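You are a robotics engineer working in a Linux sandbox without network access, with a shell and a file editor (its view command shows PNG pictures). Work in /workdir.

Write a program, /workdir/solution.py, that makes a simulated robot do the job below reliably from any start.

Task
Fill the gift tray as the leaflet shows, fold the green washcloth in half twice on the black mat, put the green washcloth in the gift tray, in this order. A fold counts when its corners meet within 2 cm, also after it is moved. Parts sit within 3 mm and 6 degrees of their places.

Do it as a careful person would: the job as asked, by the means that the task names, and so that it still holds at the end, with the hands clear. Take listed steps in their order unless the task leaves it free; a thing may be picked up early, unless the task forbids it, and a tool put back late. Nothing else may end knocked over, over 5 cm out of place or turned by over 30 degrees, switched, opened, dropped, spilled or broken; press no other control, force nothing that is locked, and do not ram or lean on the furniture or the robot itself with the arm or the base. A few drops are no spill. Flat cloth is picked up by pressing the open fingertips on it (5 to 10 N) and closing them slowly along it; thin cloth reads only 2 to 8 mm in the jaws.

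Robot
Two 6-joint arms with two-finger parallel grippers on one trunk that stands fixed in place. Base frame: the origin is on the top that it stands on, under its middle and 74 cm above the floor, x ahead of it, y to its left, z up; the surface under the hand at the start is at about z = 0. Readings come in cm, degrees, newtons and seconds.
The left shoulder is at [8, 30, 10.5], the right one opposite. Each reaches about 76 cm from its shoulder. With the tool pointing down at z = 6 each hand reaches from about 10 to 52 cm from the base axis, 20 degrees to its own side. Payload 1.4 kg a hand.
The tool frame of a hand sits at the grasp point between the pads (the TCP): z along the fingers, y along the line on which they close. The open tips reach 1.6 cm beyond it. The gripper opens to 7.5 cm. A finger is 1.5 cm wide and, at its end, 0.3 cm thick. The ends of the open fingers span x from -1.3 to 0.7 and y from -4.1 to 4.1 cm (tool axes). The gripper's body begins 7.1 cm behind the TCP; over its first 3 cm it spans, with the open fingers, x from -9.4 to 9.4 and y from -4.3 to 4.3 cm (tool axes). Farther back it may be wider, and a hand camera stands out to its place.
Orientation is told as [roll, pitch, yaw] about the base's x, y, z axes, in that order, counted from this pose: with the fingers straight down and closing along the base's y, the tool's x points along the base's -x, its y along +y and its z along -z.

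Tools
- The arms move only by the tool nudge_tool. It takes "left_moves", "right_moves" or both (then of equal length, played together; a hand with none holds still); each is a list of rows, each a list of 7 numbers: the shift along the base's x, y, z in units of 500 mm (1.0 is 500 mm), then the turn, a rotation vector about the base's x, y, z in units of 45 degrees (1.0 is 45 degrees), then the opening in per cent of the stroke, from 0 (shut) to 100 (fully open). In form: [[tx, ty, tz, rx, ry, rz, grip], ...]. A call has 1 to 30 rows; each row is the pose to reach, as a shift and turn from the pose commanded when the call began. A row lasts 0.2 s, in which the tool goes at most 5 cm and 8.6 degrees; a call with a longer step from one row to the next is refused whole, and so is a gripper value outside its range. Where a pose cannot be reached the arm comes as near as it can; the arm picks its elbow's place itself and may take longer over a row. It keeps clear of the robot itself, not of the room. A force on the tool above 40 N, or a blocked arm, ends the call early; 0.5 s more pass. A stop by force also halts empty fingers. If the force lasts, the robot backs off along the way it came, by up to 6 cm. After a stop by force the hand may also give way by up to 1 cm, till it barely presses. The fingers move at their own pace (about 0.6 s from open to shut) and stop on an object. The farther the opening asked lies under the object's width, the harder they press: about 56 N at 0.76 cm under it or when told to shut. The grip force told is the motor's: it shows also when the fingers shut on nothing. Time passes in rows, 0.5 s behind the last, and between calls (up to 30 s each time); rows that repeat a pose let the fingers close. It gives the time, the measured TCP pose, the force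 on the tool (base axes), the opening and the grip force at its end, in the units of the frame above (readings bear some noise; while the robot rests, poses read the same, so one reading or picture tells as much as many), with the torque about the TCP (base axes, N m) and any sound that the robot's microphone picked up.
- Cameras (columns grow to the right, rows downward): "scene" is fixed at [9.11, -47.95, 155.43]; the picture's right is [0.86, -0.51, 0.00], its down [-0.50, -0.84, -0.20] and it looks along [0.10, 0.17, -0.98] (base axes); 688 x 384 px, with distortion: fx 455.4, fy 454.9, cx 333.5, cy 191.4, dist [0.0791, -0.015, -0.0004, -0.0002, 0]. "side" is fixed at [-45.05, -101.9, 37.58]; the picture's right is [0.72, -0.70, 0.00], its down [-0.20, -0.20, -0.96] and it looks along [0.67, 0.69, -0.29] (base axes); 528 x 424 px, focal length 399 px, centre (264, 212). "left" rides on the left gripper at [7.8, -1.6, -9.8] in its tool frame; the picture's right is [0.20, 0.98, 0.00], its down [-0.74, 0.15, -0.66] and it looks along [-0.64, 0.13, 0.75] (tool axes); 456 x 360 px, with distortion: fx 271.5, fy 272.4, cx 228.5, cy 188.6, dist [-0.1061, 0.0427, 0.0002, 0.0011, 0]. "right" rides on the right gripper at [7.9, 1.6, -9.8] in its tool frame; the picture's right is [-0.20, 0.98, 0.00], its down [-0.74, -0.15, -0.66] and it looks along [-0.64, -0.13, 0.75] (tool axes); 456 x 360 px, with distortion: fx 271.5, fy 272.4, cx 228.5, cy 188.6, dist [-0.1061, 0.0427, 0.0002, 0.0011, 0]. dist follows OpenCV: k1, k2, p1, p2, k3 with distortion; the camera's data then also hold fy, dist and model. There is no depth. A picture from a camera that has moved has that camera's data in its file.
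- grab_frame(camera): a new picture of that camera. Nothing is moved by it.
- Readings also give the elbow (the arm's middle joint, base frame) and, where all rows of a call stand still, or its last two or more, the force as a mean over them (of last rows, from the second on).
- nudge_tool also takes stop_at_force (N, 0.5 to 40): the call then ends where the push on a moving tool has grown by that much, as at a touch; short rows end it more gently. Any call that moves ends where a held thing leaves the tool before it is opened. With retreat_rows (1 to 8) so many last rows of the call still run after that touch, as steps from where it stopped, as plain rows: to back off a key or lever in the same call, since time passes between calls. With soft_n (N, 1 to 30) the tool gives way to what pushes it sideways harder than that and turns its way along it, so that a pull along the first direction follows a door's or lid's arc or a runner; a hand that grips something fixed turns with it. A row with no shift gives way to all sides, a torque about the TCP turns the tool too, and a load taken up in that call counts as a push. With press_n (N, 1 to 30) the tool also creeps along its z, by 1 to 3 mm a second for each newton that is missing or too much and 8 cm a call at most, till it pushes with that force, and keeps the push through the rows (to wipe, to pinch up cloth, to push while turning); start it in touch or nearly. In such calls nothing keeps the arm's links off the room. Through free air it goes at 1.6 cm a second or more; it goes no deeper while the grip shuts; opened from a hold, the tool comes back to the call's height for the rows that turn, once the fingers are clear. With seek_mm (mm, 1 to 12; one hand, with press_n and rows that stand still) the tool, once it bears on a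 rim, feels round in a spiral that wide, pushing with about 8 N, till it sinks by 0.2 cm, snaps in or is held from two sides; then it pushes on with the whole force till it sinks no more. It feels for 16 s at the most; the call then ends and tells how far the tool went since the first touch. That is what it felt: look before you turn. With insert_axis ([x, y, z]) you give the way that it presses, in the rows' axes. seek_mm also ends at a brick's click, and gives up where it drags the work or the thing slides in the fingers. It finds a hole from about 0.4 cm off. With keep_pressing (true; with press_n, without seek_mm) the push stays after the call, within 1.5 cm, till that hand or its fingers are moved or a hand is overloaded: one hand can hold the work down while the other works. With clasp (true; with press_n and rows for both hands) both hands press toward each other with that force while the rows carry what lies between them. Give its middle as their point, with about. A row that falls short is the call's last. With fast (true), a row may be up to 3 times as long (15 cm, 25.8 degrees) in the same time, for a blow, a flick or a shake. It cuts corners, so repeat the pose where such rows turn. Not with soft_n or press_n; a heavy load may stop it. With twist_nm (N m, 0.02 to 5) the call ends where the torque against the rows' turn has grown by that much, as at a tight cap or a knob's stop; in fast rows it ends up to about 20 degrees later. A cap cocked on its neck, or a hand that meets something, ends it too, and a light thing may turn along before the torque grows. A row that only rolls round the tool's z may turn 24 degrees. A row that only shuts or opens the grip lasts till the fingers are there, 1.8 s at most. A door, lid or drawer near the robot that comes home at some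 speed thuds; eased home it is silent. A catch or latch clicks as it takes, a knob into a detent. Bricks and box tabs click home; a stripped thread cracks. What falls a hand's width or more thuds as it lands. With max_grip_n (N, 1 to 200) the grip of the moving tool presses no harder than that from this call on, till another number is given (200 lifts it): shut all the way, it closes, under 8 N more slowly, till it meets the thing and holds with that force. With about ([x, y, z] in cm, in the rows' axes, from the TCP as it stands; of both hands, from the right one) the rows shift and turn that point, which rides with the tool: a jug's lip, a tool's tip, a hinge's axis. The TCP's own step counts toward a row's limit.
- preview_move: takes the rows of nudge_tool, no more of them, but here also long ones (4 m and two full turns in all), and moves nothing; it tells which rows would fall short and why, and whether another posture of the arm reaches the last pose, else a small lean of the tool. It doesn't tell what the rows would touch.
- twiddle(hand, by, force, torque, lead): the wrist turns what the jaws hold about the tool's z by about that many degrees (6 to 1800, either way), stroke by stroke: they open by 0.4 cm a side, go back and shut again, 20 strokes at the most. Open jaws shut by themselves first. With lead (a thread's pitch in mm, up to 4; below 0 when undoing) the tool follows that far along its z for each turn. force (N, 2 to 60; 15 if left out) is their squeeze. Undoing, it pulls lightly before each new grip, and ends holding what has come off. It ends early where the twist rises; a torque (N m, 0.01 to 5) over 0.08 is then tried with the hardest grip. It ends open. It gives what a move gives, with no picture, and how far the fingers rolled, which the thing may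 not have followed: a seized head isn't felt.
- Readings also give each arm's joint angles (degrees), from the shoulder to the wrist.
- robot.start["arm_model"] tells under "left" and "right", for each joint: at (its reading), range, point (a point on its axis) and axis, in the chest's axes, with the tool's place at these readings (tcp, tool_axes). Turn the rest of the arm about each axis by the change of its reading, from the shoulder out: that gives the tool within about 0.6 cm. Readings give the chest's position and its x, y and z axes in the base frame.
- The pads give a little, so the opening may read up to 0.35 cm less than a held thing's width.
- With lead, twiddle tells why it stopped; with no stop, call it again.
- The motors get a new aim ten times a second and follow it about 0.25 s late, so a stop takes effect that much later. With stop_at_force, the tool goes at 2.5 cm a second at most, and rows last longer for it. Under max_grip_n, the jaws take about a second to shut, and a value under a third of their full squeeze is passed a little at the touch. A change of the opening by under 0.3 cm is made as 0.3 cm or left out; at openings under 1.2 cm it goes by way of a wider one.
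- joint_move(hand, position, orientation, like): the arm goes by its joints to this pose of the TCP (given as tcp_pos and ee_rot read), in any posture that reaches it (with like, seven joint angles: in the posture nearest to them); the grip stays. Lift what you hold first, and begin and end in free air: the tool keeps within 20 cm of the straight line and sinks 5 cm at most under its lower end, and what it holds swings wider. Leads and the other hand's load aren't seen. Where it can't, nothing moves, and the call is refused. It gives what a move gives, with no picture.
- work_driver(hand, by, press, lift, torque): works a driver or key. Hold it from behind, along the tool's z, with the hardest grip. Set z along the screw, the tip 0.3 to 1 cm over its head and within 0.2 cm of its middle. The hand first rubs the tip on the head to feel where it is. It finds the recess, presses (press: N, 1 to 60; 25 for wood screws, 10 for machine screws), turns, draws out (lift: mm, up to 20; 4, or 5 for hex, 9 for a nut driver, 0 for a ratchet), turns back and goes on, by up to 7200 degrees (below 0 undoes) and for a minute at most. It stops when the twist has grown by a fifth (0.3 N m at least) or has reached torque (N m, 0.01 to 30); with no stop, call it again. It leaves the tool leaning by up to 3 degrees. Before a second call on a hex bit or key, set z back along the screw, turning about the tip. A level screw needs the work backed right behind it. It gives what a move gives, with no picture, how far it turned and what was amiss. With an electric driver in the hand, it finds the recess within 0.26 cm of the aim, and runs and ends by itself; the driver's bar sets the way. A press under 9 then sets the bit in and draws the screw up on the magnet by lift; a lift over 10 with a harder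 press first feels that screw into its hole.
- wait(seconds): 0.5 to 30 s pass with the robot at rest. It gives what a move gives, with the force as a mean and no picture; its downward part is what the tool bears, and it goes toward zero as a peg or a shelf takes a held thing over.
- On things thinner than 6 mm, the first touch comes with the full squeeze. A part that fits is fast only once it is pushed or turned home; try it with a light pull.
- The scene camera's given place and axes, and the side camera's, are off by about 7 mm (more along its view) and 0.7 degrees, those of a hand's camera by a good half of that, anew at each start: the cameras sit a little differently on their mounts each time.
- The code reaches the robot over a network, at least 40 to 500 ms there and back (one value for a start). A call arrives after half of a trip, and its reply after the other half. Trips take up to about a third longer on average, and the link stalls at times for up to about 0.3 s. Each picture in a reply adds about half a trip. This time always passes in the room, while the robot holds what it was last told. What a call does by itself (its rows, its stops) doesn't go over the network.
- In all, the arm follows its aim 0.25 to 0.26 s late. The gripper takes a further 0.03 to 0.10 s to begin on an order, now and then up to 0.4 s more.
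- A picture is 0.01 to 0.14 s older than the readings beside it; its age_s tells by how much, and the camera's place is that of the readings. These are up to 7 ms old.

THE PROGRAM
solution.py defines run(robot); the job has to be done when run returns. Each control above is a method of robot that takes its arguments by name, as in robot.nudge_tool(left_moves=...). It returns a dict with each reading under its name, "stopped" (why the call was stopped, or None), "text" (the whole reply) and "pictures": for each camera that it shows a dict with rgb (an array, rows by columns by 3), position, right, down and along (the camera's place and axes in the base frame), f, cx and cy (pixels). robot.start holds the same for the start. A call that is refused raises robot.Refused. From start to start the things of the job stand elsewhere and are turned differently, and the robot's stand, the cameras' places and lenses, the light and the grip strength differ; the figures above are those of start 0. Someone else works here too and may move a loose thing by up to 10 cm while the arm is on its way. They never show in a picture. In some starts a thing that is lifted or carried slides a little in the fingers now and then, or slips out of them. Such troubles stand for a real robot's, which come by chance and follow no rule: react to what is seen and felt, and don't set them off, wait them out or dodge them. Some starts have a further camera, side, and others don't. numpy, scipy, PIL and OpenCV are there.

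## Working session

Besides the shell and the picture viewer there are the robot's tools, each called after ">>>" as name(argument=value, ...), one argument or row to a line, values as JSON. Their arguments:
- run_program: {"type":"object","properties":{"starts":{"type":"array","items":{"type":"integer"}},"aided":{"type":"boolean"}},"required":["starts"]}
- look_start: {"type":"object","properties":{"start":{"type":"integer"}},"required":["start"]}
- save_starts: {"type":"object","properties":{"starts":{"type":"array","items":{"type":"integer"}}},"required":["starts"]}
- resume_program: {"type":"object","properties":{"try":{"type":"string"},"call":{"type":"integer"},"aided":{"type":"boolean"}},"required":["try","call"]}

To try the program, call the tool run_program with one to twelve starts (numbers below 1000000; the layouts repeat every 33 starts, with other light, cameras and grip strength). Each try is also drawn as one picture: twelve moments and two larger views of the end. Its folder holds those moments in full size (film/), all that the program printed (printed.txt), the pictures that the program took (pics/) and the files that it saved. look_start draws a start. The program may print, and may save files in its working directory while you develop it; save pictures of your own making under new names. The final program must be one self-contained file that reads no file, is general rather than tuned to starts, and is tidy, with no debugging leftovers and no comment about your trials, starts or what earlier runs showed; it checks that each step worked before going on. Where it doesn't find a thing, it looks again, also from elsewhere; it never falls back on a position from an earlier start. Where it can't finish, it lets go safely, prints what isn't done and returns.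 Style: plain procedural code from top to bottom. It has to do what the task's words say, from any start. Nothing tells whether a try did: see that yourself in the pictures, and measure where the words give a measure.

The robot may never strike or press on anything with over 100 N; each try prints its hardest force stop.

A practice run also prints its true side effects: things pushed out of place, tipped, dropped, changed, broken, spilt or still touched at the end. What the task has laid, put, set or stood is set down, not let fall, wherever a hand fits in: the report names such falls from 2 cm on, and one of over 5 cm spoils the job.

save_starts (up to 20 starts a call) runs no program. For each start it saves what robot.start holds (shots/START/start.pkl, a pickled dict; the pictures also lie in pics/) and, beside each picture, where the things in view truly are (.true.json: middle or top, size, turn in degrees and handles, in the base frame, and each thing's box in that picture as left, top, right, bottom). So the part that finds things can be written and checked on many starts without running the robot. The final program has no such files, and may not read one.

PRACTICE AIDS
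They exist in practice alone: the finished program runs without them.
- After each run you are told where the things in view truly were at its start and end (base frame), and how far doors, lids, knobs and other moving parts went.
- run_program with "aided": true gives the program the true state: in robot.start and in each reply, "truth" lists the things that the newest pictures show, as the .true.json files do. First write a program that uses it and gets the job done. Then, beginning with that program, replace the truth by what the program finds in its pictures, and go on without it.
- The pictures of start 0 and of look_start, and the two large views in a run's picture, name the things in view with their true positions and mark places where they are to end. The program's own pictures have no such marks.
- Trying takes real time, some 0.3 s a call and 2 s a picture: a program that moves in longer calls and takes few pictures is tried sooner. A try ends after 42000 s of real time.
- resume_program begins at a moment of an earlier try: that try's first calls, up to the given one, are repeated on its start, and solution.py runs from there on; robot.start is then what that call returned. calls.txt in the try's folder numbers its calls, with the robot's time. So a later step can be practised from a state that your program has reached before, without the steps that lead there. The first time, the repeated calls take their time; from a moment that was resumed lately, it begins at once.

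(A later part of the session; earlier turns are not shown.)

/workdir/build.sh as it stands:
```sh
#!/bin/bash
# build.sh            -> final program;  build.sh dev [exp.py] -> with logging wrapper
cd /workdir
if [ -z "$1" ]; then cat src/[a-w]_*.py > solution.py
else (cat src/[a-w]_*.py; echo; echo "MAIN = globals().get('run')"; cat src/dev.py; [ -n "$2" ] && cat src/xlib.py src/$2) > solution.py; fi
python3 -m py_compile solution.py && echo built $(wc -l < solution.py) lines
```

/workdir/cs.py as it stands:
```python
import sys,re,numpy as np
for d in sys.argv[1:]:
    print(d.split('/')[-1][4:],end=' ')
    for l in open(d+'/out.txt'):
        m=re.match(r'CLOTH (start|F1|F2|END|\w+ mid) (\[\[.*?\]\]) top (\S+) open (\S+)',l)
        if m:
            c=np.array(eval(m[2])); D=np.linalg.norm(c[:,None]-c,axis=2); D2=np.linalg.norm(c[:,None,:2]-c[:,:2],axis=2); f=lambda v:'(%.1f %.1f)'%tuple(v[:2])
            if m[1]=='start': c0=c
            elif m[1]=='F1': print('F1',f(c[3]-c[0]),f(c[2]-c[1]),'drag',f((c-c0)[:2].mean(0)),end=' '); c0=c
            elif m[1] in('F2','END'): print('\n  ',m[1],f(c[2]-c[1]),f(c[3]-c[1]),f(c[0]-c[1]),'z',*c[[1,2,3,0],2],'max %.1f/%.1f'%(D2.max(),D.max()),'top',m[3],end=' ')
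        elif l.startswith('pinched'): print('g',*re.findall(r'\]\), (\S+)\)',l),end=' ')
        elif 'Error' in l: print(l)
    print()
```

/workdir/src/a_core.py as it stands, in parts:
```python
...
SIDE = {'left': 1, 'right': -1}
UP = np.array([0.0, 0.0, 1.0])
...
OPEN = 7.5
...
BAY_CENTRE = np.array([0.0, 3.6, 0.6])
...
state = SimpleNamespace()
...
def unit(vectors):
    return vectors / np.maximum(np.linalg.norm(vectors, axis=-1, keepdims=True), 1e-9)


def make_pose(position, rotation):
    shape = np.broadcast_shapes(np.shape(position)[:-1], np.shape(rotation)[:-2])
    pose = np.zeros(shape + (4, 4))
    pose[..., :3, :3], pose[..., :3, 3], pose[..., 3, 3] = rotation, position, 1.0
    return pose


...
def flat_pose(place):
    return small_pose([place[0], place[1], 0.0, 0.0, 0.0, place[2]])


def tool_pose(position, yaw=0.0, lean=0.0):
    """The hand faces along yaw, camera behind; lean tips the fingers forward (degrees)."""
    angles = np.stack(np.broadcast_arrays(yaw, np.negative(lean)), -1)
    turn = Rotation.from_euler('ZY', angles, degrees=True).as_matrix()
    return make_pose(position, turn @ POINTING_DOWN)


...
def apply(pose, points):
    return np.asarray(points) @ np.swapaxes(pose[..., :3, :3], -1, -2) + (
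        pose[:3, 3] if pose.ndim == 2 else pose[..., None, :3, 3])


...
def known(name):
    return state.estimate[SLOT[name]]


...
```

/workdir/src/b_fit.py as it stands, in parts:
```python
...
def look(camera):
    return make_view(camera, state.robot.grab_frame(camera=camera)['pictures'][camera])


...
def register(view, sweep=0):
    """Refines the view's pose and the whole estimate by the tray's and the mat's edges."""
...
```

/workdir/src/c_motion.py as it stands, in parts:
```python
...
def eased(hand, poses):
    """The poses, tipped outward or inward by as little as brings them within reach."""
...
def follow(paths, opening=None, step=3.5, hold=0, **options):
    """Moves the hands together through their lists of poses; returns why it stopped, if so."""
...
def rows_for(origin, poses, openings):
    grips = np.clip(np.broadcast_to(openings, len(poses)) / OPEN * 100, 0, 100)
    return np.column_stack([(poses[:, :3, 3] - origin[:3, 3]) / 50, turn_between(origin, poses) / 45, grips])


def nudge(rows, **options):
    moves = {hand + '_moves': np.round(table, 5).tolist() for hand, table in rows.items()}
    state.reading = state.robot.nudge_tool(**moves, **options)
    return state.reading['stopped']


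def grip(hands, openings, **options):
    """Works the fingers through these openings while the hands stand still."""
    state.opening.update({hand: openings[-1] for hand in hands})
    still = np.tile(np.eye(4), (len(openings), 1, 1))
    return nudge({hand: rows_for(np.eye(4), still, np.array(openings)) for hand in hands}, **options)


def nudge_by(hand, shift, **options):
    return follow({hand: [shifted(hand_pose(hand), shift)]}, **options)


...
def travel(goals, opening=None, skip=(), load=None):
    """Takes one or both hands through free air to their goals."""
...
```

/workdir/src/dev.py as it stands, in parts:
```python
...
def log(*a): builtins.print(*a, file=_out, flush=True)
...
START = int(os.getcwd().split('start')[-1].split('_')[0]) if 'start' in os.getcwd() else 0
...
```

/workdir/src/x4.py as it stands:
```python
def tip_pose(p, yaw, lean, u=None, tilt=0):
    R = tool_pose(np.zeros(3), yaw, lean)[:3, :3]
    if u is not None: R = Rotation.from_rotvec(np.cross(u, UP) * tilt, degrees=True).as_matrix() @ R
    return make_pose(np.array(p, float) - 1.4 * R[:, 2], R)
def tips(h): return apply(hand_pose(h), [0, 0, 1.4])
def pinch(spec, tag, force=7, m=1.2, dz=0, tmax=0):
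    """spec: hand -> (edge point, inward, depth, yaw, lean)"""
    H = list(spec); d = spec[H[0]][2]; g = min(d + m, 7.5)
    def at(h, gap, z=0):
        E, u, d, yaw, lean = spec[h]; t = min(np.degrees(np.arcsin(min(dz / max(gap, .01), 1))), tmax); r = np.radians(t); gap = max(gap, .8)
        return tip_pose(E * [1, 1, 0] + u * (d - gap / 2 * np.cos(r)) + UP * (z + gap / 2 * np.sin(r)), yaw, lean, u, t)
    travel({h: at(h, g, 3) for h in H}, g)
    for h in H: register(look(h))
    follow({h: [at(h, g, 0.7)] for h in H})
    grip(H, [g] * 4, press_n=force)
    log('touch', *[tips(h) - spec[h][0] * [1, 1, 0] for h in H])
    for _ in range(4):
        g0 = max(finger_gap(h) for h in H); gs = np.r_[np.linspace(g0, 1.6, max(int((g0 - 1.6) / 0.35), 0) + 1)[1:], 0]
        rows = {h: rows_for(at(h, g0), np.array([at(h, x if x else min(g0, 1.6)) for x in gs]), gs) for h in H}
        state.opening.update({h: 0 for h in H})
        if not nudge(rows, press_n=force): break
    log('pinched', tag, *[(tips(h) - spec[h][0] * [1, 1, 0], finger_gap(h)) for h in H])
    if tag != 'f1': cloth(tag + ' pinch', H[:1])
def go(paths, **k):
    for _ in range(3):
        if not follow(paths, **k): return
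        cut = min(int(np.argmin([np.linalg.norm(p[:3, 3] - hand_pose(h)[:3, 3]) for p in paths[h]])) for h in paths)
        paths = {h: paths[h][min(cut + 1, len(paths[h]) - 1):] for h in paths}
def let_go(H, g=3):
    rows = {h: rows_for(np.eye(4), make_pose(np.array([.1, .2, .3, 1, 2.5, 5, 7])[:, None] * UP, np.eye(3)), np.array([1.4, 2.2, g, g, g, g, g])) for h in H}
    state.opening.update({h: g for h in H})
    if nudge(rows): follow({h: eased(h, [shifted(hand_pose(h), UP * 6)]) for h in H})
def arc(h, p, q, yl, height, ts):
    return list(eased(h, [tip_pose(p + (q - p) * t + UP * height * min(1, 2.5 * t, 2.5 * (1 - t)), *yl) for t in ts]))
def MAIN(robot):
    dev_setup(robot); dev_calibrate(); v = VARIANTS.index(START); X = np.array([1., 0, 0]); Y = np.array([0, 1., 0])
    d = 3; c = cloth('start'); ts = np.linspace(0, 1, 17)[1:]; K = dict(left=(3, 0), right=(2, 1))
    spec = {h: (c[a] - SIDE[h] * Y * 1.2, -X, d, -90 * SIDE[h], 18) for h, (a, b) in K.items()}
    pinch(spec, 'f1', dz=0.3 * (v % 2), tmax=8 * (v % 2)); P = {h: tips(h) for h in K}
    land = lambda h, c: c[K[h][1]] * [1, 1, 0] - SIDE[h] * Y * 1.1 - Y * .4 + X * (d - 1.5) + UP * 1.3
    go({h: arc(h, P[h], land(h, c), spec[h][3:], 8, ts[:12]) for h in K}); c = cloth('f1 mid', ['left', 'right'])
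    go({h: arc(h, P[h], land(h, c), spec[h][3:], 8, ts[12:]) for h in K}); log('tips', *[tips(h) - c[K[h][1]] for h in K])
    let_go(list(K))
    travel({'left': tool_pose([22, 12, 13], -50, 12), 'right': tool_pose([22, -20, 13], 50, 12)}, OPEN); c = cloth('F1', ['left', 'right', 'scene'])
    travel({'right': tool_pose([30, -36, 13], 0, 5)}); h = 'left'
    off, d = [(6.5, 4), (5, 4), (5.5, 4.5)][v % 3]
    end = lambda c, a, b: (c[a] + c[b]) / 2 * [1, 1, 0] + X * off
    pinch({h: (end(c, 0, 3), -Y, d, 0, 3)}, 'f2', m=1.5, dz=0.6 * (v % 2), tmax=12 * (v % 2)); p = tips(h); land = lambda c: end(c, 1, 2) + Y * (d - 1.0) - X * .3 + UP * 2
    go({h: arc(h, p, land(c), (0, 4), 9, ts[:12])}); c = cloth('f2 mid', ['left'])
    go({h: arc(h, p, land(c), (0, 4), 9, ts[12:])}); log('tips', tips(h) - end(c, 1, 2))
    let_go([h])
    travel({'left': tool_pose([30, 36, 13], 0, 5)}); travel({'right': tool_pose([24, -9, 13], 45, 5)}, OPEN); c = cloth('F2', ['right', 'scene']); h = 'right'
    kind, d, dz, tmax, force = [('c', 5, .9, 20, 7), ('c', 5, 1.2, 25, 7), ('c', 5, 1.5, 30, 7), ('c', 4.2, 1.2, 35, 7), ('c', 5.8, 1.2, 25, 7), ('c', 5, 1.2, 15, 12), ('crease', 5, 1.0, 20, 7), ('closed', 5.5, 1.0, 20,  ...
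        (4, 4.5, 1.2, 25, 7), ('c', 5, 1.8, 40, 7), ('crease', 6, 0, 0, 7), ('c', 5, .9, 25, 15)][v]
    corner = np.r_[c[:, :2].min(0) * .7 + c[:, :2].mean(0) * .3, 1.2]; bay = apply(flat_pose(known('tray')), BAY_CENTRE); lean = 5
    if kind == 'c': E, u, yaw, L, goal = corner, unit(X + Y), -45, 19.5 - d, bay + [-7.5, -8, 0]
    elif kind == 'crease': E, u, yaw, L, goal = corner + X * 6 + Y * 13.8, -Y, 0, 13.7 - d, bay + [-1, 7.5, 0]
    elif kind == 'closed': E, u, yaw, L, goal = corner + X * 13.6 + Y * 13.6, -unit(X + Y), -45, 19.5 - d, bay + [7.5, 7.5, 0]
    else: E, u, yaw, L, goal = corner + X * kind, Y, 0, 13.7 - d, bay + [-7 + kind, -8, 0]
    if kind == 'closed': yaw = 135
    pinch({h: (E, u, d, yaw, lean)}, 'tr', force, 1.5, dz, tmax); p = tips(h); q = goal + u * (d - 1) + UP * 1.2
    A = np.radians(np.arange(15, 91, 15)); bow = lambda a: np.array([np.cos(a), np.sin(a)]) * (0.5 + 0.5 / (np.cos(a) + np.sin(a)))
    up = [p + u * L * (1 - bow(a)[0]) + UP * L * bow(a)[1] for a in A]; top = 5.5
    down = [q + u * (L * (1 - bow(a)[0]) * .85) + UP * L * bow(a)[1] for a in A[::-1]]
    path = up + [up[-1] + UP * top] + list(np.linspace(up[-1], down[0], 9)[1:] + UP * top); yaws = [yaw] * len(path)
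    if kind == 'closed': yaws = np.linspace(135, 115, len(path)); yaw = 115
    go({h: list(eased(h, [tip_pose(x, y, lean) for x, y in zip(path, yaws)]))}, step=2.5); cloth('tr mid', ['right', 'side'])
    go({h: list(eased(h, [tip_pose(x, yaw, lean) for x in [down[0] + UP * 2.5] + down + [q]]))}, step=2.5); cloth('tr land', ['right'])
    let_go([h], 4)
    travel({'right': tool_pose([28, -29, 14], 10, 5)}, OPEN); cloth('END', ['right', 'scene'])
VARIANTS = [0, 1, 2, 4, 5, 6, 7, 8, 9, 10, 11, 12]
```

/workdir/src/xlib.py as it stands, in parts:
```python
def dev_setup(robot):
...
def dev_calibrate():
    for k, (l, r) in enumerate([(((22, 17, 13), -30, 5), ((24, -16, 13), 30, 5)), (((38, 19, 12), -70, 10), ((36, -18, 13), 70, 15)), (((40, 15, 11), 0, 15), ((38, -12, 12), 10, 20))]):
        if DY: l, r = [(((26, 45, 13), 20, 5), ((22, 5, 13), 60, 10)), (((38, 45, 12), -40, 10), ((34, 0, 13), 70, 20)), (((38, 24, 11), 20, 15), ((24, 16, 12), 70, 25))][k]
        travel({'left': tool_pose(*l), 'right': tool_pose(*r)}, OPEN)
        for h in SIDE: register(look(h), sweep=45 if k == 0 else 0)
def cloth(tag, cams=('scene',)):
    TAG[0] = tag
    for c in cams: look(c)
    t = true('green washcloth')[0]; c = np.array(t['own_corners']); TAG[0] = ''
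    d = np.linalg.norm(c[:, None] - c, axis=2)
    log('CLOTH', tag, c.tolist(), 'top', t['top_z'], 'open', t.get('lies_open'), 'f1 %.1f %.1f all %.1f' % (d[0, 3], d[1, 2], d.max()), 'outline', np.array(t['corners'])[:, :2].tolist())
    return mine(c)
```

```bash
cd /workdir && python3 - <<'E'
s=open('src/x4.py').read()
head=s[:s.index('def MAIN')]
head=head.replace("UP * (z + gap / 2 * np.sin(r))","UP * (z + max(gap / 2 * np.sin(r), .6 * dz - gap / 2 * np.sin(r)))")
head=head.replace("    for h in H: register(look(h))\n","    for h in H: look(h)\n")
main='''def MAIN(robot):
    dev_setup(robot); dev_calibrate(); v = VARIANTS.index(START); X = np.array([1., 0, 0]); Y = np.array([0, 1., 0])
    d = 3.1; c = cloth('start'); ts = np.linspace(0, 1, 17)[1:]; K = dict(left=(3, 0), right=(2, 1))
    spec = {h: (c[a] - SIDE[h] * Y * 1.2, -X, d, -90 * SIDE[h], 18) for h, (a, b) in K.items()}
    pinch(spec, 'f1'); P = {h: tips(h) for h in K}
    land = lambda h, c: c[K[h][1]] * [1, 1, 0] - SIDE[h] * Y * 1.3 - Y * .3 + X * (d - 1.4) + UP * 1.3
    go({h: arc(h, P[h], land(h, c), spec[h][3:], 8, ts[:12]) for h in K}); c = cloth('f1 mid', ['left', 'right'])
    go({h: arc(h, P[h], land(h, c), spec[h][3:], 8, ts[12:]) for h in K}); log('tips', *[tips(h) - c[K[h][1]] for h in K])
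    let_go(list(K))
    travel({'left': tool_pose([22, 12, 13], -50, 12), 'right': tool_pose([22, -20, 13], 50, 12)}, OPEN); c = cloth('F1', ['left', 'right', 'scene'])
    travel({'right': tool_pose([30, -36, 13], 0, 5)}); h = 'left'
    off, d = 6, 4
    end = lambda c, a, b: (c[a] + c[b]) / 2 * [1, 1, 0] + X * off
    pinch({h: (end(c, 0, 3), -Y, d, 0, 3)}, 'f2', m=1.5, dz=0.5, tmax=10); p = tips(h); land = lambda c: end(c, 1, 2) + Y * (d - 1.5) - X * .3 + UP * 2
    go({h: arc(h, p, land(c), (0, 4), 9, ts[:12])}); c = cloth('f2 mid', ['left'])
    go({h: arc(h, p, land(c), (0, 4), 9, ts[12:])}); log('tips', tips(h) - end(c, 1, 2))
    let_go([h])
    travel({'left': tool_pose([30, 36, 13], 0, 5)}); travel({'right': tool_pose([24, -9, 13], 45, 5)}, OPEN); c = cloth('F2', ['right', 'scene']); h = 'right'
    off, d, H, tmax, tmid, rel = [(4, 4.5, 5, 25, 15, 'rev'), (4, 4.5, 7, 25, 15, 'rev'), (4, 4.5, 9, 25, 15, 'lift'), (6.5, 4.5, 5, 25, 15, 'rev'), (6.5, 4.5, 7, 25, 15, 'lift'), (6.5, 4.5, 14.5, 25, -35, 'rev'),
        (2.5, 4.5, 7, 25, 15, 'rev'), (4, 3.8, 7, 32, 15, 'rev'), (4, 4.5, 14.5, 25, 10, 'rev'), ('c', 4.8, 7, 30, 15, 'rev'), ('c', 4.8, 19.5, 30, -30, 'rev'), (5.2, 5.2, 6, 25, 15, 'rev')][v]
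    corner = np.r_[c[:, :2].min(0) * .7 + c[:, :2].mean(0) * .3, 0]; bay = apply(flat_pose(known('tray')), BAY_CENTRE); lean = 5
    if off == 'c': E, u, yaw, L, goal = corner, unit(X + Y), -45, 19.5 - d, bay + [-7.5, -7.5, 0]
    else: E, u, yaw, L, goal = corner + X * off, Y, 0, 14.3 - d, bay + [-8 + off, -7.2, 0]
    pinch({h: (E, u, d, yaw, lean)}, 'tr', 7, 1.5, 1.25, tmax); p = tips(h); q = goal + u * (d - .5) + UP * 1.3
    if H > 10:
        A = np.radians(np.arange(15, 91, 15)); bow = lambda a: np.array([np.cos(a), np.sin(a)]) * (0.5 + 0.5 / (np.cos(a) + np.sin(a)))
        up = [p + u * L * (1 - bow(a)[0]) * .7 + UP * L * bow(a)[1] for a in A]; top = H - L - .5
        down = [q + u * (L * (1 - bow(a)[0]) * .85) + UP * L * bow(a)[1] for a in A[::-1]]
        path = up + [up[-1] + UP * top] + list(np.linspace(up[-1], down[0], 9)[1:] + UP * top); tilts = list(np.linspace(tmax, tmid, 7)[1:]) + [tmid] * 9
        rest = [down[0] + UP * top / 2] + down + [q]; tilts2 = [tmid] + list(np.linspace(tmid, 10, 7))
    else:
        at = lambda P, z: P * [1, 1, 0] + UP * z
        if off == 'c': mid = q + u * 9; path = [at(p, H / 2 + 1), at(p + [3, -1, 0], H), at(p + [9, -3, 0], H), at(mid + [2, 5, 0], H), at(mid, H)]
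        else: mid = q + u * 8; path = [at(p + [.7, 0, 0], H / 2 + 1), at(p + [2.5, -1, 0], H), at(p * [0, 1, 0] + X * q[0] - Y * 5, H), at(mid, H)]
        tilts = [tmax] + [(tmax + tmid) / 2] + [tmid] * 3; rest = [at(q + u * 4, H * .7 + .5), at(q + u * 1.5, 3.2), q]; tilts2 = [tmid, 12, 10]
    go({h: list(eased(h, [tip_pose(x, yaw, lean, u, t) for x, t in zip(path, tilts)]))}, step=2); cloth('tr mid', ['right', 'side'])
    go({h: list(eased(h, [tip_pose(x, yaw, lean, u, t) for x, t in zip(rest, tilts2)]))}, step=2); cloth('tr land', ['right'])
    if rel == 'lift': let_go([h], 4)
    else:
        grip([h], [0] * 2, press_n=4); log('set down', tips(h) - goal)
        gs = np.linspace(1.3, d + 1, 9); state.opening[h] = d + 1
        nudge({h: rows_for(np.eye(4), make_pose(-(gs[:, None] - .8) / 2 * u, np.eye(3)), gs)}); cloth('tr open', ['right'])
        nudge_by(h, UP * 7, step=2)
    travel({'right': tool_pose([28, -29, 14], 10, 5)}, OPEN); c = cloth('END', ['right', 'scene'])
    k = c[0] * [1, 1, 0]; travel({h: tip_pose(k + [2, 2, 6], 0, 5)}, 1.5); follow({h: [tip_pose(k + [2, 2, 2.2], 0, 5)]}, step=1.5); grip([h], [1.5] * 6, press_n=8); nudge_by(h, UP * 8, step=2); cloth('PAT', ['right'])
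VARIANTS = [0, 1, 2, 4, 5, 6, 7, 8, 9, 10, 11, 12]
'''
open('src/x5.py','w').write(head+main)
E
sed -i "s/(start|F1|F2|END|/(start|F1|F2|END|PAT|/; s/in('F2','END')/in('F2','END','PAT')/" cs.py; ./build.sh dev x5.py
```

```text
built 828 lines
```

>>> run_program(
  starts=[0,1,2,4,5,6,7,8,9,10,11,12],
  aided=true,
)

```text
start 0: the program ran to its end; ended at 92 s after 63 calls; force stops 0; side effects: none; picture: runs/010_start0/film.png
truly, at the start (base frame, cm): votive glass middle [7.7, -47.7, 1.8], turned 134.0 degrees; pink votive candle middle [33.8, -69.8, 3.4], turned -14.0 degrees; votive glass middle [26.7, -51.7, 1.8], turned -12.0 degrees; cream votive candle middle [0.6, -60.6, 3.4], turned -79.0 degrees; votive glass middle [47.1, -71.1, 1.8], turned 94.0 degrees; purple votive candle middle [42.2, -52.3, 3.4], turned -54.0 degrees; votive glass middle [55.6, -55.0, 1.8], turned 164.0 degrees; blue votive candle middle [17.2, -70.5, 3.4], turned 107.0 degrees; green washcloth middle [29.9, 1.4, 0.6], its own corners [[14.9, 15.6, 0.6], [15.6, -12.5, 0.6], [44.0, -12.3, 0.6], [43.3, 15.8, 0.6]], 100% lying open; black mat top [29.8, 1.5, 0.3], turned -90.0 degrees; gift tray top [28.8, -28.4, 0.6], turned -90.0 degrees; probe thermometer middle [9.4, -80.0, 0.9], turned 0.0 degrees; jar lid middle [12.2, -88.8, 8.4], turned -150.0 degrees; candle jar middle [12.2, -88.8, 4.5], turned -150.0 degrees; gift tray middle [28.8, -32.0, 1.4], turned -90.0 degrees; copper tray middle [9.5, -89.5, 0.7], turned -88.0 degrees
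truly, at the end (base frame, cm): votive glass middle [7.7, -47.7, 1.8], turned 134.0 degrees; pink votive candle middle [33.8, -69.8, 3.4], turned -14.0 degrees; votive glass middle [28.5, -62.8, 1.8], turned -26.0 degrees; cream votive candle middle [0.6, -60.6, 3.4], turned -79.0 degrees; votive glass middle [47.1, -71.1, 1.8], turned 94.0 degrees; purple votive candle middle [43.9, -59.3, 3.4], turned -68.0 degrees; votive glass middle [55.6, -55.0, 1.8], turned 164.0 degrees; blue votive candle middle [17.2, -70.5, 3.4], turned 107.0 degrees; green washcloth middle [25.5, -27.6, 2.3], its own corners [[20.4, -31.9, 6.7], [21.2, -35.1, 4.0], [21.0, -35.0, 5.6], [21.0, -34.1, 6.6]], 23% lying open; black mat top [29.8, 1.5, 0.3], turned -90.0 degrees; gift tray top [30.5, -41.7, 0.6], turned -79.0 degrees; gift tray middle [31.2, -45.2, 1.4], turned -79.0 degrees; leaflet middle [56.3, -24.7, 13.3], turned -91.0 degrees

start 1: the program ran to its end; ended at 93 s after 63 calls; force stops 0; side effects: none; picture: runs/010_start1/film.png
truly, at the start (base frame, cm): votive glass middle [18.6, -61.1, 1.8], turned -178.0 degrees; pink votive candle middle [31.1, -53.9, 3.4], turned 78.0 degrees; votive glass middle [23.5, -53.9, 1.8], turned -2.0 degrees; cream votive candle middle [37.6, -67.9, 3.4], turned 59.0 degrees; votive glass middle [4.7, -63.2, 1.8], turned 134.0 degrees; purple votive candle middle [21.5, -70.1, 3.4], turned 135.0 degrees; votive glass middle [49.9, -67.6, 1.8], turned 126.0 degrees; blue votive candle middle [44.4, -54.1, 3.4], turned 150.0 degrees; green washcloth middle [29.9, 1.4, 0.6], its own corners [[14.9, 15.6, 0.6], [15.6, -12.5, 0.6], [44.0, -12.3, 0.6], [43.3, 15.8, 0.6]], 100% lying open; black mat top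 [29.8, 1.5, 0.3], turned -90.0 degrees; gift tray top [28.8, -28.4, 0.6], turned -90.0 degrees; probe thermometer middle [9.4, -80.0, 0.9], turned 0.0 degrees; jar lid middle [12.2, -88.8, 8.4], turned -150.0 degrees; candle jar middle [12.2, -88.8, 4.5], turned -150.0 degrees; copper tray middle [9.5, -89.5, 0.7], turned -88.0 degrees; plastic beaker middle [4.9, -90.0, 3.5], turned -58.0 degrees
truly, at the end (base frame, cm): votive glass middle [18.6, -61.1, 1.8], turned -178.0 degrees; pink votive candle middle [31.1, -53.9, 3.4], turned 78.0 degrees; votive glass middle [23.5, -53.9, 1.8], turned -2.0 degrees; cream votive candle middle [37.6, -67.9, 3.4], turned 59.0 degrees; votive glass middle [4.7, -63.2, 1.8], turned 134.0 degrees; purple votive candle middle [21.5, -70.1, 3.4], turned 135.0 degrees; votive glass middle [49.9, -67.6, 1.8], turned 126.0 degrees; blue votive candle middle [44.4, -54.1, 3.4], turned 150.0 degrees; green washcloth middle [26.0, -27.7, 2.1], its own corners [[20.5, -35.2, 3.2], [21.7, -34.6, 0.9], [21.1, -35.4, 1.3], [21.1, -36.1, 1.8]], 26% lying open; gift tray top [28.8, -28.4, 0.6], turned -90.0 degrees; gift tray middle [28.8, -32.0, 1.4], turned -90.0 degrees; leaflet middle [56.7, -25.0, 13.3], turned -90.0 degrees

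start 2: the program ran to its end; ended at 91 s after 60 calls; force stops 0; side effects: none; picture: runs/010_start2/film.png
truly, at the start (base frame, cm): votive glass middle [9.1, -58.2, 1.8], turned 98.0 degrees; pink votive candle middle [1.6, -66.6, 3.4], turned 9.0 degrees; votive glass middle [25.5, -62.6, 1.8], turned -44.0 degrees; cream votive candle middle [17.4, -52.9, 3.4], turned 138.0 degrees; votive glass middle [48.6, -56.4, 1.8], turned -52.0 degrees; purple votive candle middle [42.6, -66.8, 3.4], turned -61.0 degrees; votive glass middle [38.4, -51.4, 1.8], turned 173.0 degrees; blue votive candle middle [29.7, -54.4, 3.4], turned 44.0 degrees; green washcloth middle [29.9, 1.4, 0.6], its own corners [[14.9, 15.6, 0.6], [15.6, -12.5, 0.6], [44.0, -12.3, 0.6], [43.3, 15.8, 0.6]], 100% lying open; black mat top [29.8, 1.5, 0.3], turned -90.0 degrees; gift tray top [28.8, -28.4, 0.6], turned -90.0 degrees; probe thermometer middle [9.4, -80.0, 0.9], turned 0.0 degrees; jar lid middle [12.2, -88.8, 8.4], turned -150.0 degrees; candle jar middle [12.2, -88.8, 4.5], turned -150.0 degrees; copper tray middle [9.5, -89.5, 0.7], turned -88.0 degrees; plastic beaker middle [4.9, -90.0, 3.5], turned -58.0 degrees
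truly, at the end (base frame, cm): votive glass middle [9.1, -58.2, 1.8], turned 98.0 degrees; pink votive candle middle [1.6, -66.6, 3.4], turned 9.0 degrees; votive glass middle [25.5, -62.6, 1.8], turned -44.0 degrees; cream votive candle middle [17.4, -52.9, 3.4], turned 138.0 degrees; votive glass middle [48.6, -56.4, 1.8], turned -52.0 degrees; purple votive candle middle [42.6, -66.8, 3.4], turned -61.0 degrees; votive glass middle [38.4, -51.4, 1.8], turned 173.0 degrees; blue votive candle middle [29.7, -54.4, 3.4], turned 44.0 degrees; green washcloth middle [26.8, -27.2, 1.9], its own corners [[20.5, -33.1, 3.3], [20.9, -34.4, 0.9], [20.6, -34.7, 1.4], [20.8, -34.7, 2.0]], 27% lying open; black mat top [29.8, 1.5, 0.3], turned -90.0 degrees; gift tray top [28.8, -28.4, 0.6], turned -90.0 degrees; gift tray middle [28.8, -32.0, 1.4], turned -90.0 degrees; leaflet middle [56.7, -25.0, 13.3], turned -90.0 degrees

start 4: the program ran to its end; ended at 117 s after 63 calls; force stops 0; side effects: none; picture: runs/010_start4/film.png
truly, at the start (base frame, cm): votive glass middle [38.4, -58.1, 1.8], turned 178.0 degrees; pink votive candle middle [18.3, -58.5, 3.4], turned -116.0 degrees; votive glass middle [27.6, -54.5, 1.8], turned 91.0 degrees; cream votive candle middle [10.5, -67.3, 3.4], turned 68.0 degrees; votive glass middle [32.3, -68.3, 1.8], turned -134.0 degrees; purple votive candle middle [0.5, -45.8, 3.4], turned 48.0 degrees; votive glass middle [49.9, -64.0, 1.8], turned 133.0 degrees; blue votive candle middle [46.8, -55.6, 3.4], turned -12.0 degrees; green washcloth middle [29.9, 1.4, 0.6], its own corners [[14.9, 15.6, 0.6], [15.6, -12.5, 0.6], [44.0, -12.3, 0.6], [43.3, 15.8, 0.6]], 100% lying open; black mat top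 [29.8, 1.5, 0.3], turned -90.0 degrees; gift tray top [28.8, -28.4, 0.6], turned -90.0 degrees; probe thermometer middle [9.4, -80.0, 0.9], turned 0.0 degrees; jar lid middle [12.2, -88.8, 8.4], turned -150.0 degrees; candle jar middle [12.2, -88.8, 4.5], turned -150.0 degrees; gift tray middle [28.8, -32.0, 1.4], turned -90.0 degrees; copper tray middle [9.5, -89.5, 0.7], turned -88.0 degrees
truly, at the end (base frame, cm): votive glass middle [38.5, -58.7, 1.8], turned 174.0 degrees; pink votive candle middle [18.4, -59.6, 3.4], turned -123.0 degrees; votive glass middle [27.9, -59.5, 1.8], turned 86.0 degrees; cream votive candle middle [10.5, -67.3, 3.4], turned 68.0 degrees; votive glass middle [32.3, -68.3, 1.8], turned -134.0 degrees; purple votive candle middle [0.5, -45.8, 3.4], turned 48.0 degrees; votive glass middle [49.9, -64.0, 1.8], turned 133.0 degrees; blue votive candle middle [46.8, -55.6, 3.4], turned -12.0 degrees; green washcloth middle [27.0, -23.8, 2.1], its own corners [[20.3, -27.5, 4.7], [21.0, -29.5, 4.4], [20.4, -29.0, 4.9], [20.4, -28.8, 5.6]], 24% lying open; black mat top [29.8, 1.5, 0.3], turned -90.0 degrees; gift tray top [29.7, -39.0, 0.6], turned -86.0 degrees; gift tray middle [29.9, -42.6, 1.4], turned -86.0 degrees; leaflet middle [56.7, -25.0, 13.3], turned -90.0 degrees

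start 5: the program ran to its end; ended at 86 s after 60 calls; force stops 0; side effects: none; picture: runs/010_start5/film.png
truly, at the start (base frame, cm): votive glass middle [11.6, -52.6, 1.8], turned 13.0 degrees; pink votive candle middle [46.2, -62.8, 3.4], turned 101.0 degrees; votive glass middle [7.1, -68.6, 1.8], turned 125.0 degrees; cream votive candle middle [4.0, -57.5, 3.4], turned -178.0 degrees; votive glass middle [36.8, -61.2, 1.8], turned -93.0 degrees; purple votive candle middle [43.3, -51.9, 3.4], turned -59.0 degrees; votive glass middle [28.4, -51.6, 1.8], turned -54.0 degrees; blue votive candle middle [36.7, -68.7, 3.4], turned -7.0 degrees; green washcloth middle [29.9, 1.4, 0.6], its own corners [[14.9, 15.6, 0.6], [15.6, -12.5, 0.6], [44.0, -12.3, 0.6], [43.3, 15.8, 0.6]], 100% lying open; black mat top [29.8, 1.5, 0.3], turned -90.0 degrees; gift tray top [28.8, -28.4, 0.6], turned -90.0 degrees; probe thermometer middle [9.4, -80.0, 0.9], turned 0.0 degrees; jar lid middle [12.2, -88.8, 8.4], turned -150.0 degrees; candle jar middle [12.2, -88.8, 4.5], turned -150.0 degrees; copper tray middle [9.5, -89.5, 0.7], turned -88.0 degrees; plastic beaker middle [4.9, -90.0, 3.5], turned -58.0 degrees
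truly, at the end (base frame, cm): votive glass middle [11.6, -52.6, 1.8], turned 13.0 degrees; pink votive candle middle [46.2, -62.8, 3.4], turned 101.0 degrees; votive glass middle [7.1, -68.6, 1.8], turned 125.0 degrees; cream votive candle middle [4.0, -57.5, 3.4], turned -178.0 degrees; votive glass middle [36.8, -61.2, 1.8], turned -93.0 degrees; purple votive candle middle [43.3, -51.9, 3.4], turned -59.0 degrees; votive glass middle [28.4, -51.6, 1.8], turned -54.0 degrees; blue votive candle middle [36.7, -68.7, 3.4], turned -7.0 degrees; green washcloth middle [26.9, -28.2, 1.8], its own corners [[20.6, -34.6, 3.1], [20.8, -34.8, 0.9], [21.1, -35.7, 1.4], [20.9, -35.8, 1.9]], 27% lying open; black mat top [29.8, 1.5, 0.3], turned -90.0 degrees; gift tray top [28.8, -28.4, 0.6], turned -90.0 degrees; gift tray middle [28.8, -32.0, 1.4], turned -90.0 degrees; leaflet middle [56.7, -25.0, 13.3], turned -90.0 degrees

start 6: the program ran to its end; ended at 97 s after 63 calls; force stops 0; side effects: none; picture: runs/010_start6/film.png
truly, at the start (base frame, cm): votive glass middle [4.0, -52.3, 1.8], turned -139.0 degrees; pink votive candle middle [17.9, -57.4, 3.4], turned 171.0 degrees; votive glass middle [14.0, -69.7, 1.8], turned -167.0 degrees; cream votive candle middle [30.6, -65.8, 3.4], turned -22.0 degrees; votive glass middle [45.8, -52.8, 1.8], turned 134.0 degrees; purple votive candle middle [41.5, -61.1, 3.4], turned -179.0 degrees; votive glass middle [59.2, -58.8, 1.8], turned 82.0 degrees; blue votive candle middle [33.8, -53.7, 3.4], turned 147.0 degrees; green washcloth middle [29.9, 1.4, 0.6], its own corners [[14.9, 15.6, 0.6], [15.6, -12.5, 0.6], [44.0, -12.3, 0.6], [43.3, 15.8, 0.6]], 100% lying open; black mat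 top [29.8, 1.5, 0.3], turned -90.0 degrees; gift tray top [28.8, -28.4, 0.6], turned -90.0 degrees; probe thermometer middle [9.4, -80.0, 0.9], turned 0.0 degrees; jar lid middle [12.2, -88.8, 8.4], turned -150.0 degrees; candle jar middle [12.2, -88.8, 4.5], turned -150.0 degrees; copper tray middle [9.5, -89.5, 0.7], turned -88.0 degrees; plastic beaker middle [4.9, -90.0, 3.5], turned -58.0 degrees
truly, at the end (base frame, cm): votive glass middle [4.0, -52.3, 1.8], turned -139.0 degrees; pink votive candle middle [17.9, -57.4, 3.4], turned 171.0 degrees; votive glass middle [14.0, -69.7, 1.8], turned -167.0 degrees; cream votive candle middle [30.6, -65.8, 3.4], turned -22.0 degrees; votive glass middle [45.8, -52.8, 1.8], turned 134.0 degrees; purple votive candle middle [41.5, -61.1, 3.4], turned -179.0 degrees; votive glass middle [59.2, -58.8, 1.8], turned 82.0 degrees; blue votive candle middle [33.8, -53.7, 3.4], turned 147.0 degrees; green washcloth middle [27.7, -29.9, 2.0], its own corners [[20.3, -34.3, 3.2], [20.1, -36.0, 0.9], [22.2, -36.9, 1.5], [20.6, -35.2, 1.6]], 27% lying open; black mat top [29.8, 1.5, 0.3], turned -90.0 degrees; gift tray top [28.8, -28.4, 0.6], turned -90.0 degrees; gift tray middle [28.8, -32.0, 1.4], turned -90.0 degrees; leaflet middle [56.4, -25.6, 13.3], turned -91.0 degrees

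start 7: the program ran to its end; ended at 93 s after 63 calls; force stops 0; side effects: none; picture: runs/010_start7/film.png
truly, at the start (base frame, cm): votive glass middle [7.6, -49.4, 1.8], turned 15.0 degrees; pink votive candle middle [24.3, -59.5, 3.4], turned -118.0 degrees; votive glass middle [12.1, -61.0, 1.8], turned 4.0 degrees; cream votive candle middle [12.7, -69.1, 3.4], turned -143.0 degrees; votive glass middle [36.8, -55.9, 1.8], turned 22.0 degrees; purple votive candle middle [45.4, -64.7, 3.4], turned 74.0 degrees; votive glass middle [44.8, -55.3, 1.8], turned 179.0 degrees; blue votive candle middle [32.1, -69.5, 3.4], turned -28.0 degrees; green washcloth middle [29.9, 1.4, 0.6], its own corners [[14.9, 15.6, 0.6], [15.6, -12.5, 0.6], [44.0, -12.3, 0.6], [43.3, 15.8, 0.6]], 100% lying open; black mat top [29.8, 1.5, 0.3], turned -90.0 degrees; gift tray top [28.8, -28.4, 0.6], turned -90.0 degrees; probe thermometer middle [9.4, -80.0, 0.9], turned 0.0 degrees; jar lid middle [12.2, -88.8, 8.4], turned -150.0 degrees; candle jar middle [12.2, -88.8, 4.5], turned -150.0 degrees; copper tray middle [9.5, -89.5, 0.7], turned -88.0 degrees; plastic beaker middle [4.9, -90.0, 3.5], turned -58.0 degrees
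truly, at the end (base frame, cm): votive glass middle [7.6, -49.4, 1.8], turned 15.0 degrees; pink votive candle middle [24.3, -59.5, 3.4], turned -118.0 degrees; votive glass middle [12.1, -61.0, 1.8], turned 4.0 degrees; cream votive candle middle [12.7, -69.1, 3.4], turned -143.0 degrees; votive glass middle [36.8, -55.9, 1.8], turned 22.0 degrees; purple votive candle middle [45.4, -64.7, 3.4], turned 74.0 degrees; votive glass middle [44.8, -55.3, 1.8], turned 179.0 degrees; blue votive candle middle [32.1, -69.5, 3.4], turned -28.0 degrees; green washcloth middle [25.8, -27.3, 2.2], its own corners [[20.8, -34.8, 3.2], [21.6, -35.4, 0.9], [21.1, -35.6, 1.5], [21.3, -35.8, 2.0]], 25% lying open; black mat top [29.8, 1.5, 0.3], turned -90.0 degrees; gift tray top [28.8, -28.4, 0.6], turned -90.0 degrees; gift tray middle [28.8, -32.0, 1.4], turned -90.0 degrees; leaflet middle [56.7, -25.0, 13.3], turned -90.0 degrees

start 8: the program ran to its end; ended at 96 s after 63 calls; force stops 0; side effects: none; picture: runs/010_start8/film.png
truly, at the start (base frame, cm): votive glass middle [23.3, -69.3, 1.8], turned -24.0 degrees; pink votive candle middle [9.8, -55.6, 3.4], turned 87.0 degrees; votive glass middle [25.9, -51.5, 1.8], turned 64.0 degrees; cream votive candle middle [0.4, -43.3, 3.4], turned 121.0 degrees; votive glass middle [1.1, -61.5, 1.8], turned 84.0 degrees; purple votive candle middle [34.1, -51.8, 3.4], turned 17.0 degrees; votive glass middle [48.1, -71.1, 1.8], turned 167.0 degrees; blue votive candle middle [41.9, -56.6, 3.4], turned -45.0 degrees; green washcloth middle [29.9, 1.4, 0.6], its own corners [[14.9, 15.6, 0.6], [15.6, -12.5, 0.6], [44.0, -12.3, 0.6], [43.3, 15.8, 0.6]], 100% lying open; black mat top [29.8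, 1.5, 0.3], turned -90.0 degrees; gift tray top [28.8, -28.4, 0.6], turned -90.0 degrees; probe thermometer middle [9.4, -80.0, 0.9], turned 0.0 degrees; jar lid middle [12.2, -88.8, 8.4], turned -150.0 degrees; candle jar middle [12.2, -88.8, 4.5], turned -150.0 degrees; gift tray middle [28.8, -32.0, 1.4], turned -90.0 degrees; copper tray middle [9.5, -89.5, 0.7], turned -88.0 degrees
truly, at the end (base frame, cm): votive glass middle [23.3, -69.3, 1.8], turned -24.0 degrees; pink votive candle middle [9.8, -55.6, 3.4], turned 87.0 degrees; votive glass middle [25.9, -51.5, 1.8], turned 64.0 degrees; cream votive candle middle [0.4, -43.3, 3.4], turned 121.0 degrees; votive glass middle [1.1, -61.5, 1.8], turned 84.0 degrees; purple votive candle middle [34.1, -51.8, 3.4], turned 17.0 degrees; votive glass middle [48.1, -71.1, 1.8], turned 167.0 degrees; blue votive candle middle [41.9, -56.6, 3.4], turned -45.0 degrees; green washcloth middle [26.5, -27.7, 1.9], its own corners [[21.1, -35.2, 3.6], [21.2, -34.6, 0.9], [21.1, -35.1, 1.4], [21.1, -35.9, 1.9]], 26% lying open; black mat top [29.8, 1.5, 0.3], turned -90.0 degrees; gift tray top [28.8, -28.4, 0.6], turned -90.0 degrees; gift tray middle [28.8, -32.0, 1.4], turned -90.0 degrees; leaflet middle [56.7, -25.0, 13.3], turned -90.0 degrees

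start 9: the program ran to its end; ended at 94 s after 63 calls; force stops 0; side effects: none; picture: runs/010_start9/film.png
truly, at the start (base frame, cm): votive glass middle [5.9, -63.2, 1.8], turned -97.0 degrees; pink votive candle middle [30.2, -59.1, 3.4], turned -178.0 degrees; votive glass middle [33.0, -66.5, 1.8], turned -140.0 degrees; cream votive candle middle [4.7, -43.1, 3.4], turned -55.0 degrees; votive glass middle [2.0, -52.2, 1.8], turned 96.0 degrees; purple votive candle middle [40.8, -68.4, 3.4], turned -91.0 degrees; votive glass middle [45.3, -53.0, 1.8], turned 72.0 degrees; blue votive candle middle [17.1, -56.5, 3.4], turned 179.0 degrees; green washcloth middle [29.9, 1.4, 0.6], its own corners [[14.9, 15.6, 0.6], [15.6, -12.5, 0.6], [44.0, -12.3, 0.6], [43.3, 15.8, 0.6]], 100% lying open; black mat top [29.8, 1.5, 0.3], turned -90.0 degrees; gift tray top [28.8, -28.4, 0.6], turned -90.0 degrees; gift tray middle [28.8, -32.0, 1.4], turned -90.0 degrees; leaflet middle [56.7, -25.0, 13.3], turned -90.0 degrees; candle lid middle [72.8, -39.0, 8.2], turned 110.0 degrees; finished candle middle [72.8, -39.0, 4.3], turned 110.0 degrees; waxed wick middle [72.0, -55.9, 6.5], turned 90.0 degrees
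truly, at the end (base frame, cm): votive glass middle [5.9, -63.2, 1.8], turned -97.0 degrees; pink votive candle middle [30.2, -59.1, 3.4], turned -178.0 degrees; votive glass middle [33.0, -66.5, 1.8], turned -140.0 degrees; cream votive candle middle [4.7, -43.1, 3.4], turned -55.0 degrees; votive glass middle [2.0, -52.2, 1.8], turned 96.0 degrees; purple votive candle middle [40.8, -68.4, 3.4], turned -91.0 degrees; votive glass middle [45.3, -53.0, 1.8], turned 72.0 degrees; blue votive candle middle [17.1, -56.5, 3.4], turned 179.0 degrees; green washcloth middle [26.7, -28.0, 2.0], its own corners [[20.6, -33.8, 3.4], [21.4, -34.3, 0.9], [20.7, -35.1, 1.3], [21.2, -35.5, 1.9]], 26% lying open; black mat top [29.8, 1.5, 0.3], turned -90.0 degrees; gift tray top [28.8, -28.4, 0.6], turned -90.0 degrees; gift tray middle [28.8, -32.0, 1.4], turned -90.0 degrees; leaflet middle [56.7, -25.0, 13.3], turned -90.0 degrees

start 10: the program ran to its end; ended at 96 s after 63 calls; force stops 0; side effects: none; picture: runs/010_start10/film.png
truly, at the start (base frame, cm): votive glass middle [20.8, -64.0, 1.8], turned 147.0 degrees; pink votive candle middle [41.6, -61.8, 3.4], turned -100.0 degrees; votive glass middle [16.6, -54.9, 1.8], turned -114.0 degrees; cream votive candle middle [6.9, -48.9, 3.4], turned 20.0 degrees; votive glass middle [30.2, -51.2, 1.8], turned -49.0 degrees; purple votive candle middle [63.3, -56.8, 3.4], turned 91.0 degrees; votive glass middle [47.2, -53.3, 1.8], turned -33.0 degrees; blue votive candle middle [32.9, -65.4, 3.4], turned 155.0 degrees; green washcloth middle [29.9, 1.4, 0.6], its own corners [[14.9, 15.6, 0.6], [15.6, -12.5, 0.6], [44.0, -12.3, 0.6], [43.3, 15.8, 0.6]], 100% lying open; black mat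 top [29.8, 1.5, 0.3], turned -90.0 degrees; gift tray top [28.8, -28.4, 0.6], turned -90.0 degrees; probe thermometer middle [9.4, -80.0, 0.9], turned 0.0 degrees; jar lid middle [12.2, -88.8, 8.4], turned -150.0 degrees; candle jar middle [12.2, -88.8, 4.5], turned -150.0 degrees; copper tray middle [9.5, -89.5, 0.7], turned -88.0 degrees; plastic beaker middle [4.9, -90.0, 3.5], turned -58.0 degrees
truly, at the end (base frame, cm): votive glass middle [20.8, -64.0, 1.8], turned 147.0 degrees; pink votive candle middle [41.6, -61.8, 3.4], turned -100.0 degrees; votive glass middle [16.6, -54.9, 1.8], turned -114.0 degrees; cream votive candle middle [6.9, -48.9, 3.4], turned 20.0 degrees; votive glass middle [30.2, -51.2, 1.8], turned -49.0 degrees; purple votive candle middle [63.3, -56.8, 3.4], turned 91.0 degrees; votive glass middle [47.2, -53.3, 1.8], turned -33.0 degrees; blue votive candle middle [32.9, -65.4, 3.4], turned 155.0 degrees; green washcloth middle [28.0, -28.5, 2.1], its own corners [[21.7, -34.8, 3.3], [21.8, -34.6, 1.2], [22.6, -35.4, 1.3], [22.0, -35.5, 1.8]], 25% lying open; black mat top [29.8, 1.5, 0.3], turned -90.0 degrees; gift tray top [28.8, -28.5, 0.6], turned -90.0 degrees; gift tray middle [28.8, -32.1, 1.4], turned -90.0 degrees; leaflet middle [56.7, -25.0, 13.3], turned -90.0 degrees

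start 11: the program ran to its end; ended at 121 s after 64 calls; force stops 0; side effects: none; picture: runs/010_start11/film.png
truly, at the start (base frame, cm): votive glass middle [45.0, -70.2, 1.8], turned -4.0 degrees; pink votive candle middle [39.4, -58.7, 3.4], turned -59.0 degrees; votive glass middle [5.5, -47.8, 1.8], turned -130.0 degrees; cream votive candle middle [37.5, -51.3, 3.4], turned 83.0 degrees; votive glass middle [15.1, -52.8, 1.8], turned -149.0 degrees; purple votive candle middle [30.7, -61.0, 3.4], turned 167.0 degrees; votive glass middle [28.1, -71.2, 1.8], turned -75.0 degrees; blue votive candle middle [11.9, -64.5, 3.4], turned 26.0 degrees; green washcloth middle [30.2, 0.7, 0.6], its own corners [[14.9, 14.6, 0.6], [16.2, -13.5, 0.6], [44.6, -12.7, 0.6], [43.3, 15.4, 0.6]], 100% lying open; black mat top [29.8, 1.5, 0.3], turned -90.0 degrees; gift tray top [28.8, -28.4, 0.6], turned -90.0 degrees; probe thermometer middle [9.4, -80.0, 0.9], turned 0.0 degrees; jar lid middle [12.2, -88.8, 8.4], turned -150.0 degrees; candle jar middle [12.2, -88.8, 4.5], turned -150.0 degrees; gift tray middle [28.8, -32.0, 1.4], turned -90.0 degrees; copper tray middle [9.5, -89.5, 0.7], turned -88.0 degrees
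truly, at the end (base frame, cm): votive glass middle [45.0, -70.2, 1.8], turned -4.0 degrees; pink votive candle middle [39.4, -58.7, 3.4], turned -59.0 degrees; votive glass middle [5.5, -47.8, 1.8], turned -130.0 degrees; cream votive candle middle [37.5, -51.3, 3.4], turned 83.0 degrees; votive glass middle [15.1, -52.8, 1.8], turned -149.0 degrees; purple votive candle middle [30.7, -61.0, 3.4], turned 167.0 degrees; votive glass middle [28.1, -71.2, 1.8], turned -75.0 degrees; blue votive candle middle [11.9, -64.5, 3.4], turned 26.0 degrees; green washcloth middle [28.8, -27.3, 1.9], its own corners [[21.2, -33.9, 3.0], [23.8, -14.8, 0.9], [21.0, -34.6, 1.2], [21.2, -34.9, 1.9]], 35% lying open; black mat top [29.8, 1.5, 0.3], turned -90.0 degrees; gift tray top [28.8, -28.4, 0.6], turned -90.0 degrees; gift tray middle [28.8, -32.0, 1.4], turned -90.0 degrees; leaflet middle [56.7, -25.0, 13.3], turned -90.0 degrees

start 12: the program ran to its end; ended at 91 s after 63 calls; force stops 0; side effects: none; picture: runs/010_start12/film.png
truly, at the start (base frame, cm): votive glass middle [33.2, -68.7, 1.8], turned 73.0 degrees; pink votive candle middle [35.1, -57.0, 3.4], turned 92.0 degrees; votive glass middle [9.2, -55.7, 1.8], turned -161.0 degrees; cream votive candle middle [10.8, -66.2, 3.4], turned -68.0 degrees; votive glass middle [52.0, -59.1, 1.8], turned -170.0 degrees; purple votive candle middle [57.1, -51.0, 3.4], turned -74.0 degrees; votive glass middle [43.8, -52.1, 1.8], turned 131.0 degrees; blue votive candle middle [18.9, -55.1, 3.4], turned 35.0 degrees; green washcloth middle [29.9, 1.4, 0.6], its own corners [[14.9, 15.6, 0.6], [15.6, -12.5, 0.6], [44.0, -12.3, 0.6], [43.3, 15.8, 0.6]], 100% lying open; black mat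 top [29.8, 1.5, 0.3], turned -90.0 degrees; gift tray top [28.8, -28.4, 0.6], turned -90.0 degrees; probe thermometer middle [9.4, -80.0, 0.9], turned 0.0 degrees; jar lid middle [12.2, -88.8, 8.4], turned -150.0 degrees; candle jar middle [12.2, -88.8, 4.5], turned -150.0 degrees; copper tray middle [9.5, -89.5, 0.7], turned -88.0 degrees; plastic beaker middle [4.9, -90.0, 3.5], turned -58.0 degrees
truly, at the end (base frame, cm): votive glass middle [33.2, -68.7, 1.8], turned 73.0 degrees; pink votive candle middle [35.1, -57.0, 3.4], turned 92.0 degrees; votive glass middle [9.2, -55.7, 1.8], turned -161.0 degrees; cream votive candle middle [10.8, -66.2, 3.4], turned -68.0 degrees; votive glass middle [52.0, -59.1, 1.8], turned -170.0 degrees; purple votive candle middle [57.1, -51.0, 3.4], turned -74.0 degrees; votive glass middle [43.8, -52.1, 1.8], turned 131.0 degrees; blue votive candle middle [18.9, -55.1, 3.4], turned 35.0 degrees; green washcloth middle [26.4, -26.3, 2.0], its own corners [[20.6, -34.6, 2.6], [16.7, -20.9, 3.7], [20.7, -34.5, 0.9], [20.5, -35.3, 1.4]], 34% lying open; black mat top [29.8, 1.5, 0.3], turned -90.0 degrees; gift tray top [28.8, -28.4, 0.6], turned -90.0 degrees; gift tray middle [28.8, -32.0, 1.4], turned -90.0 degrees; leaflet middle [56.7, -25.0, 13.3], turned -90.0 degrees
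```

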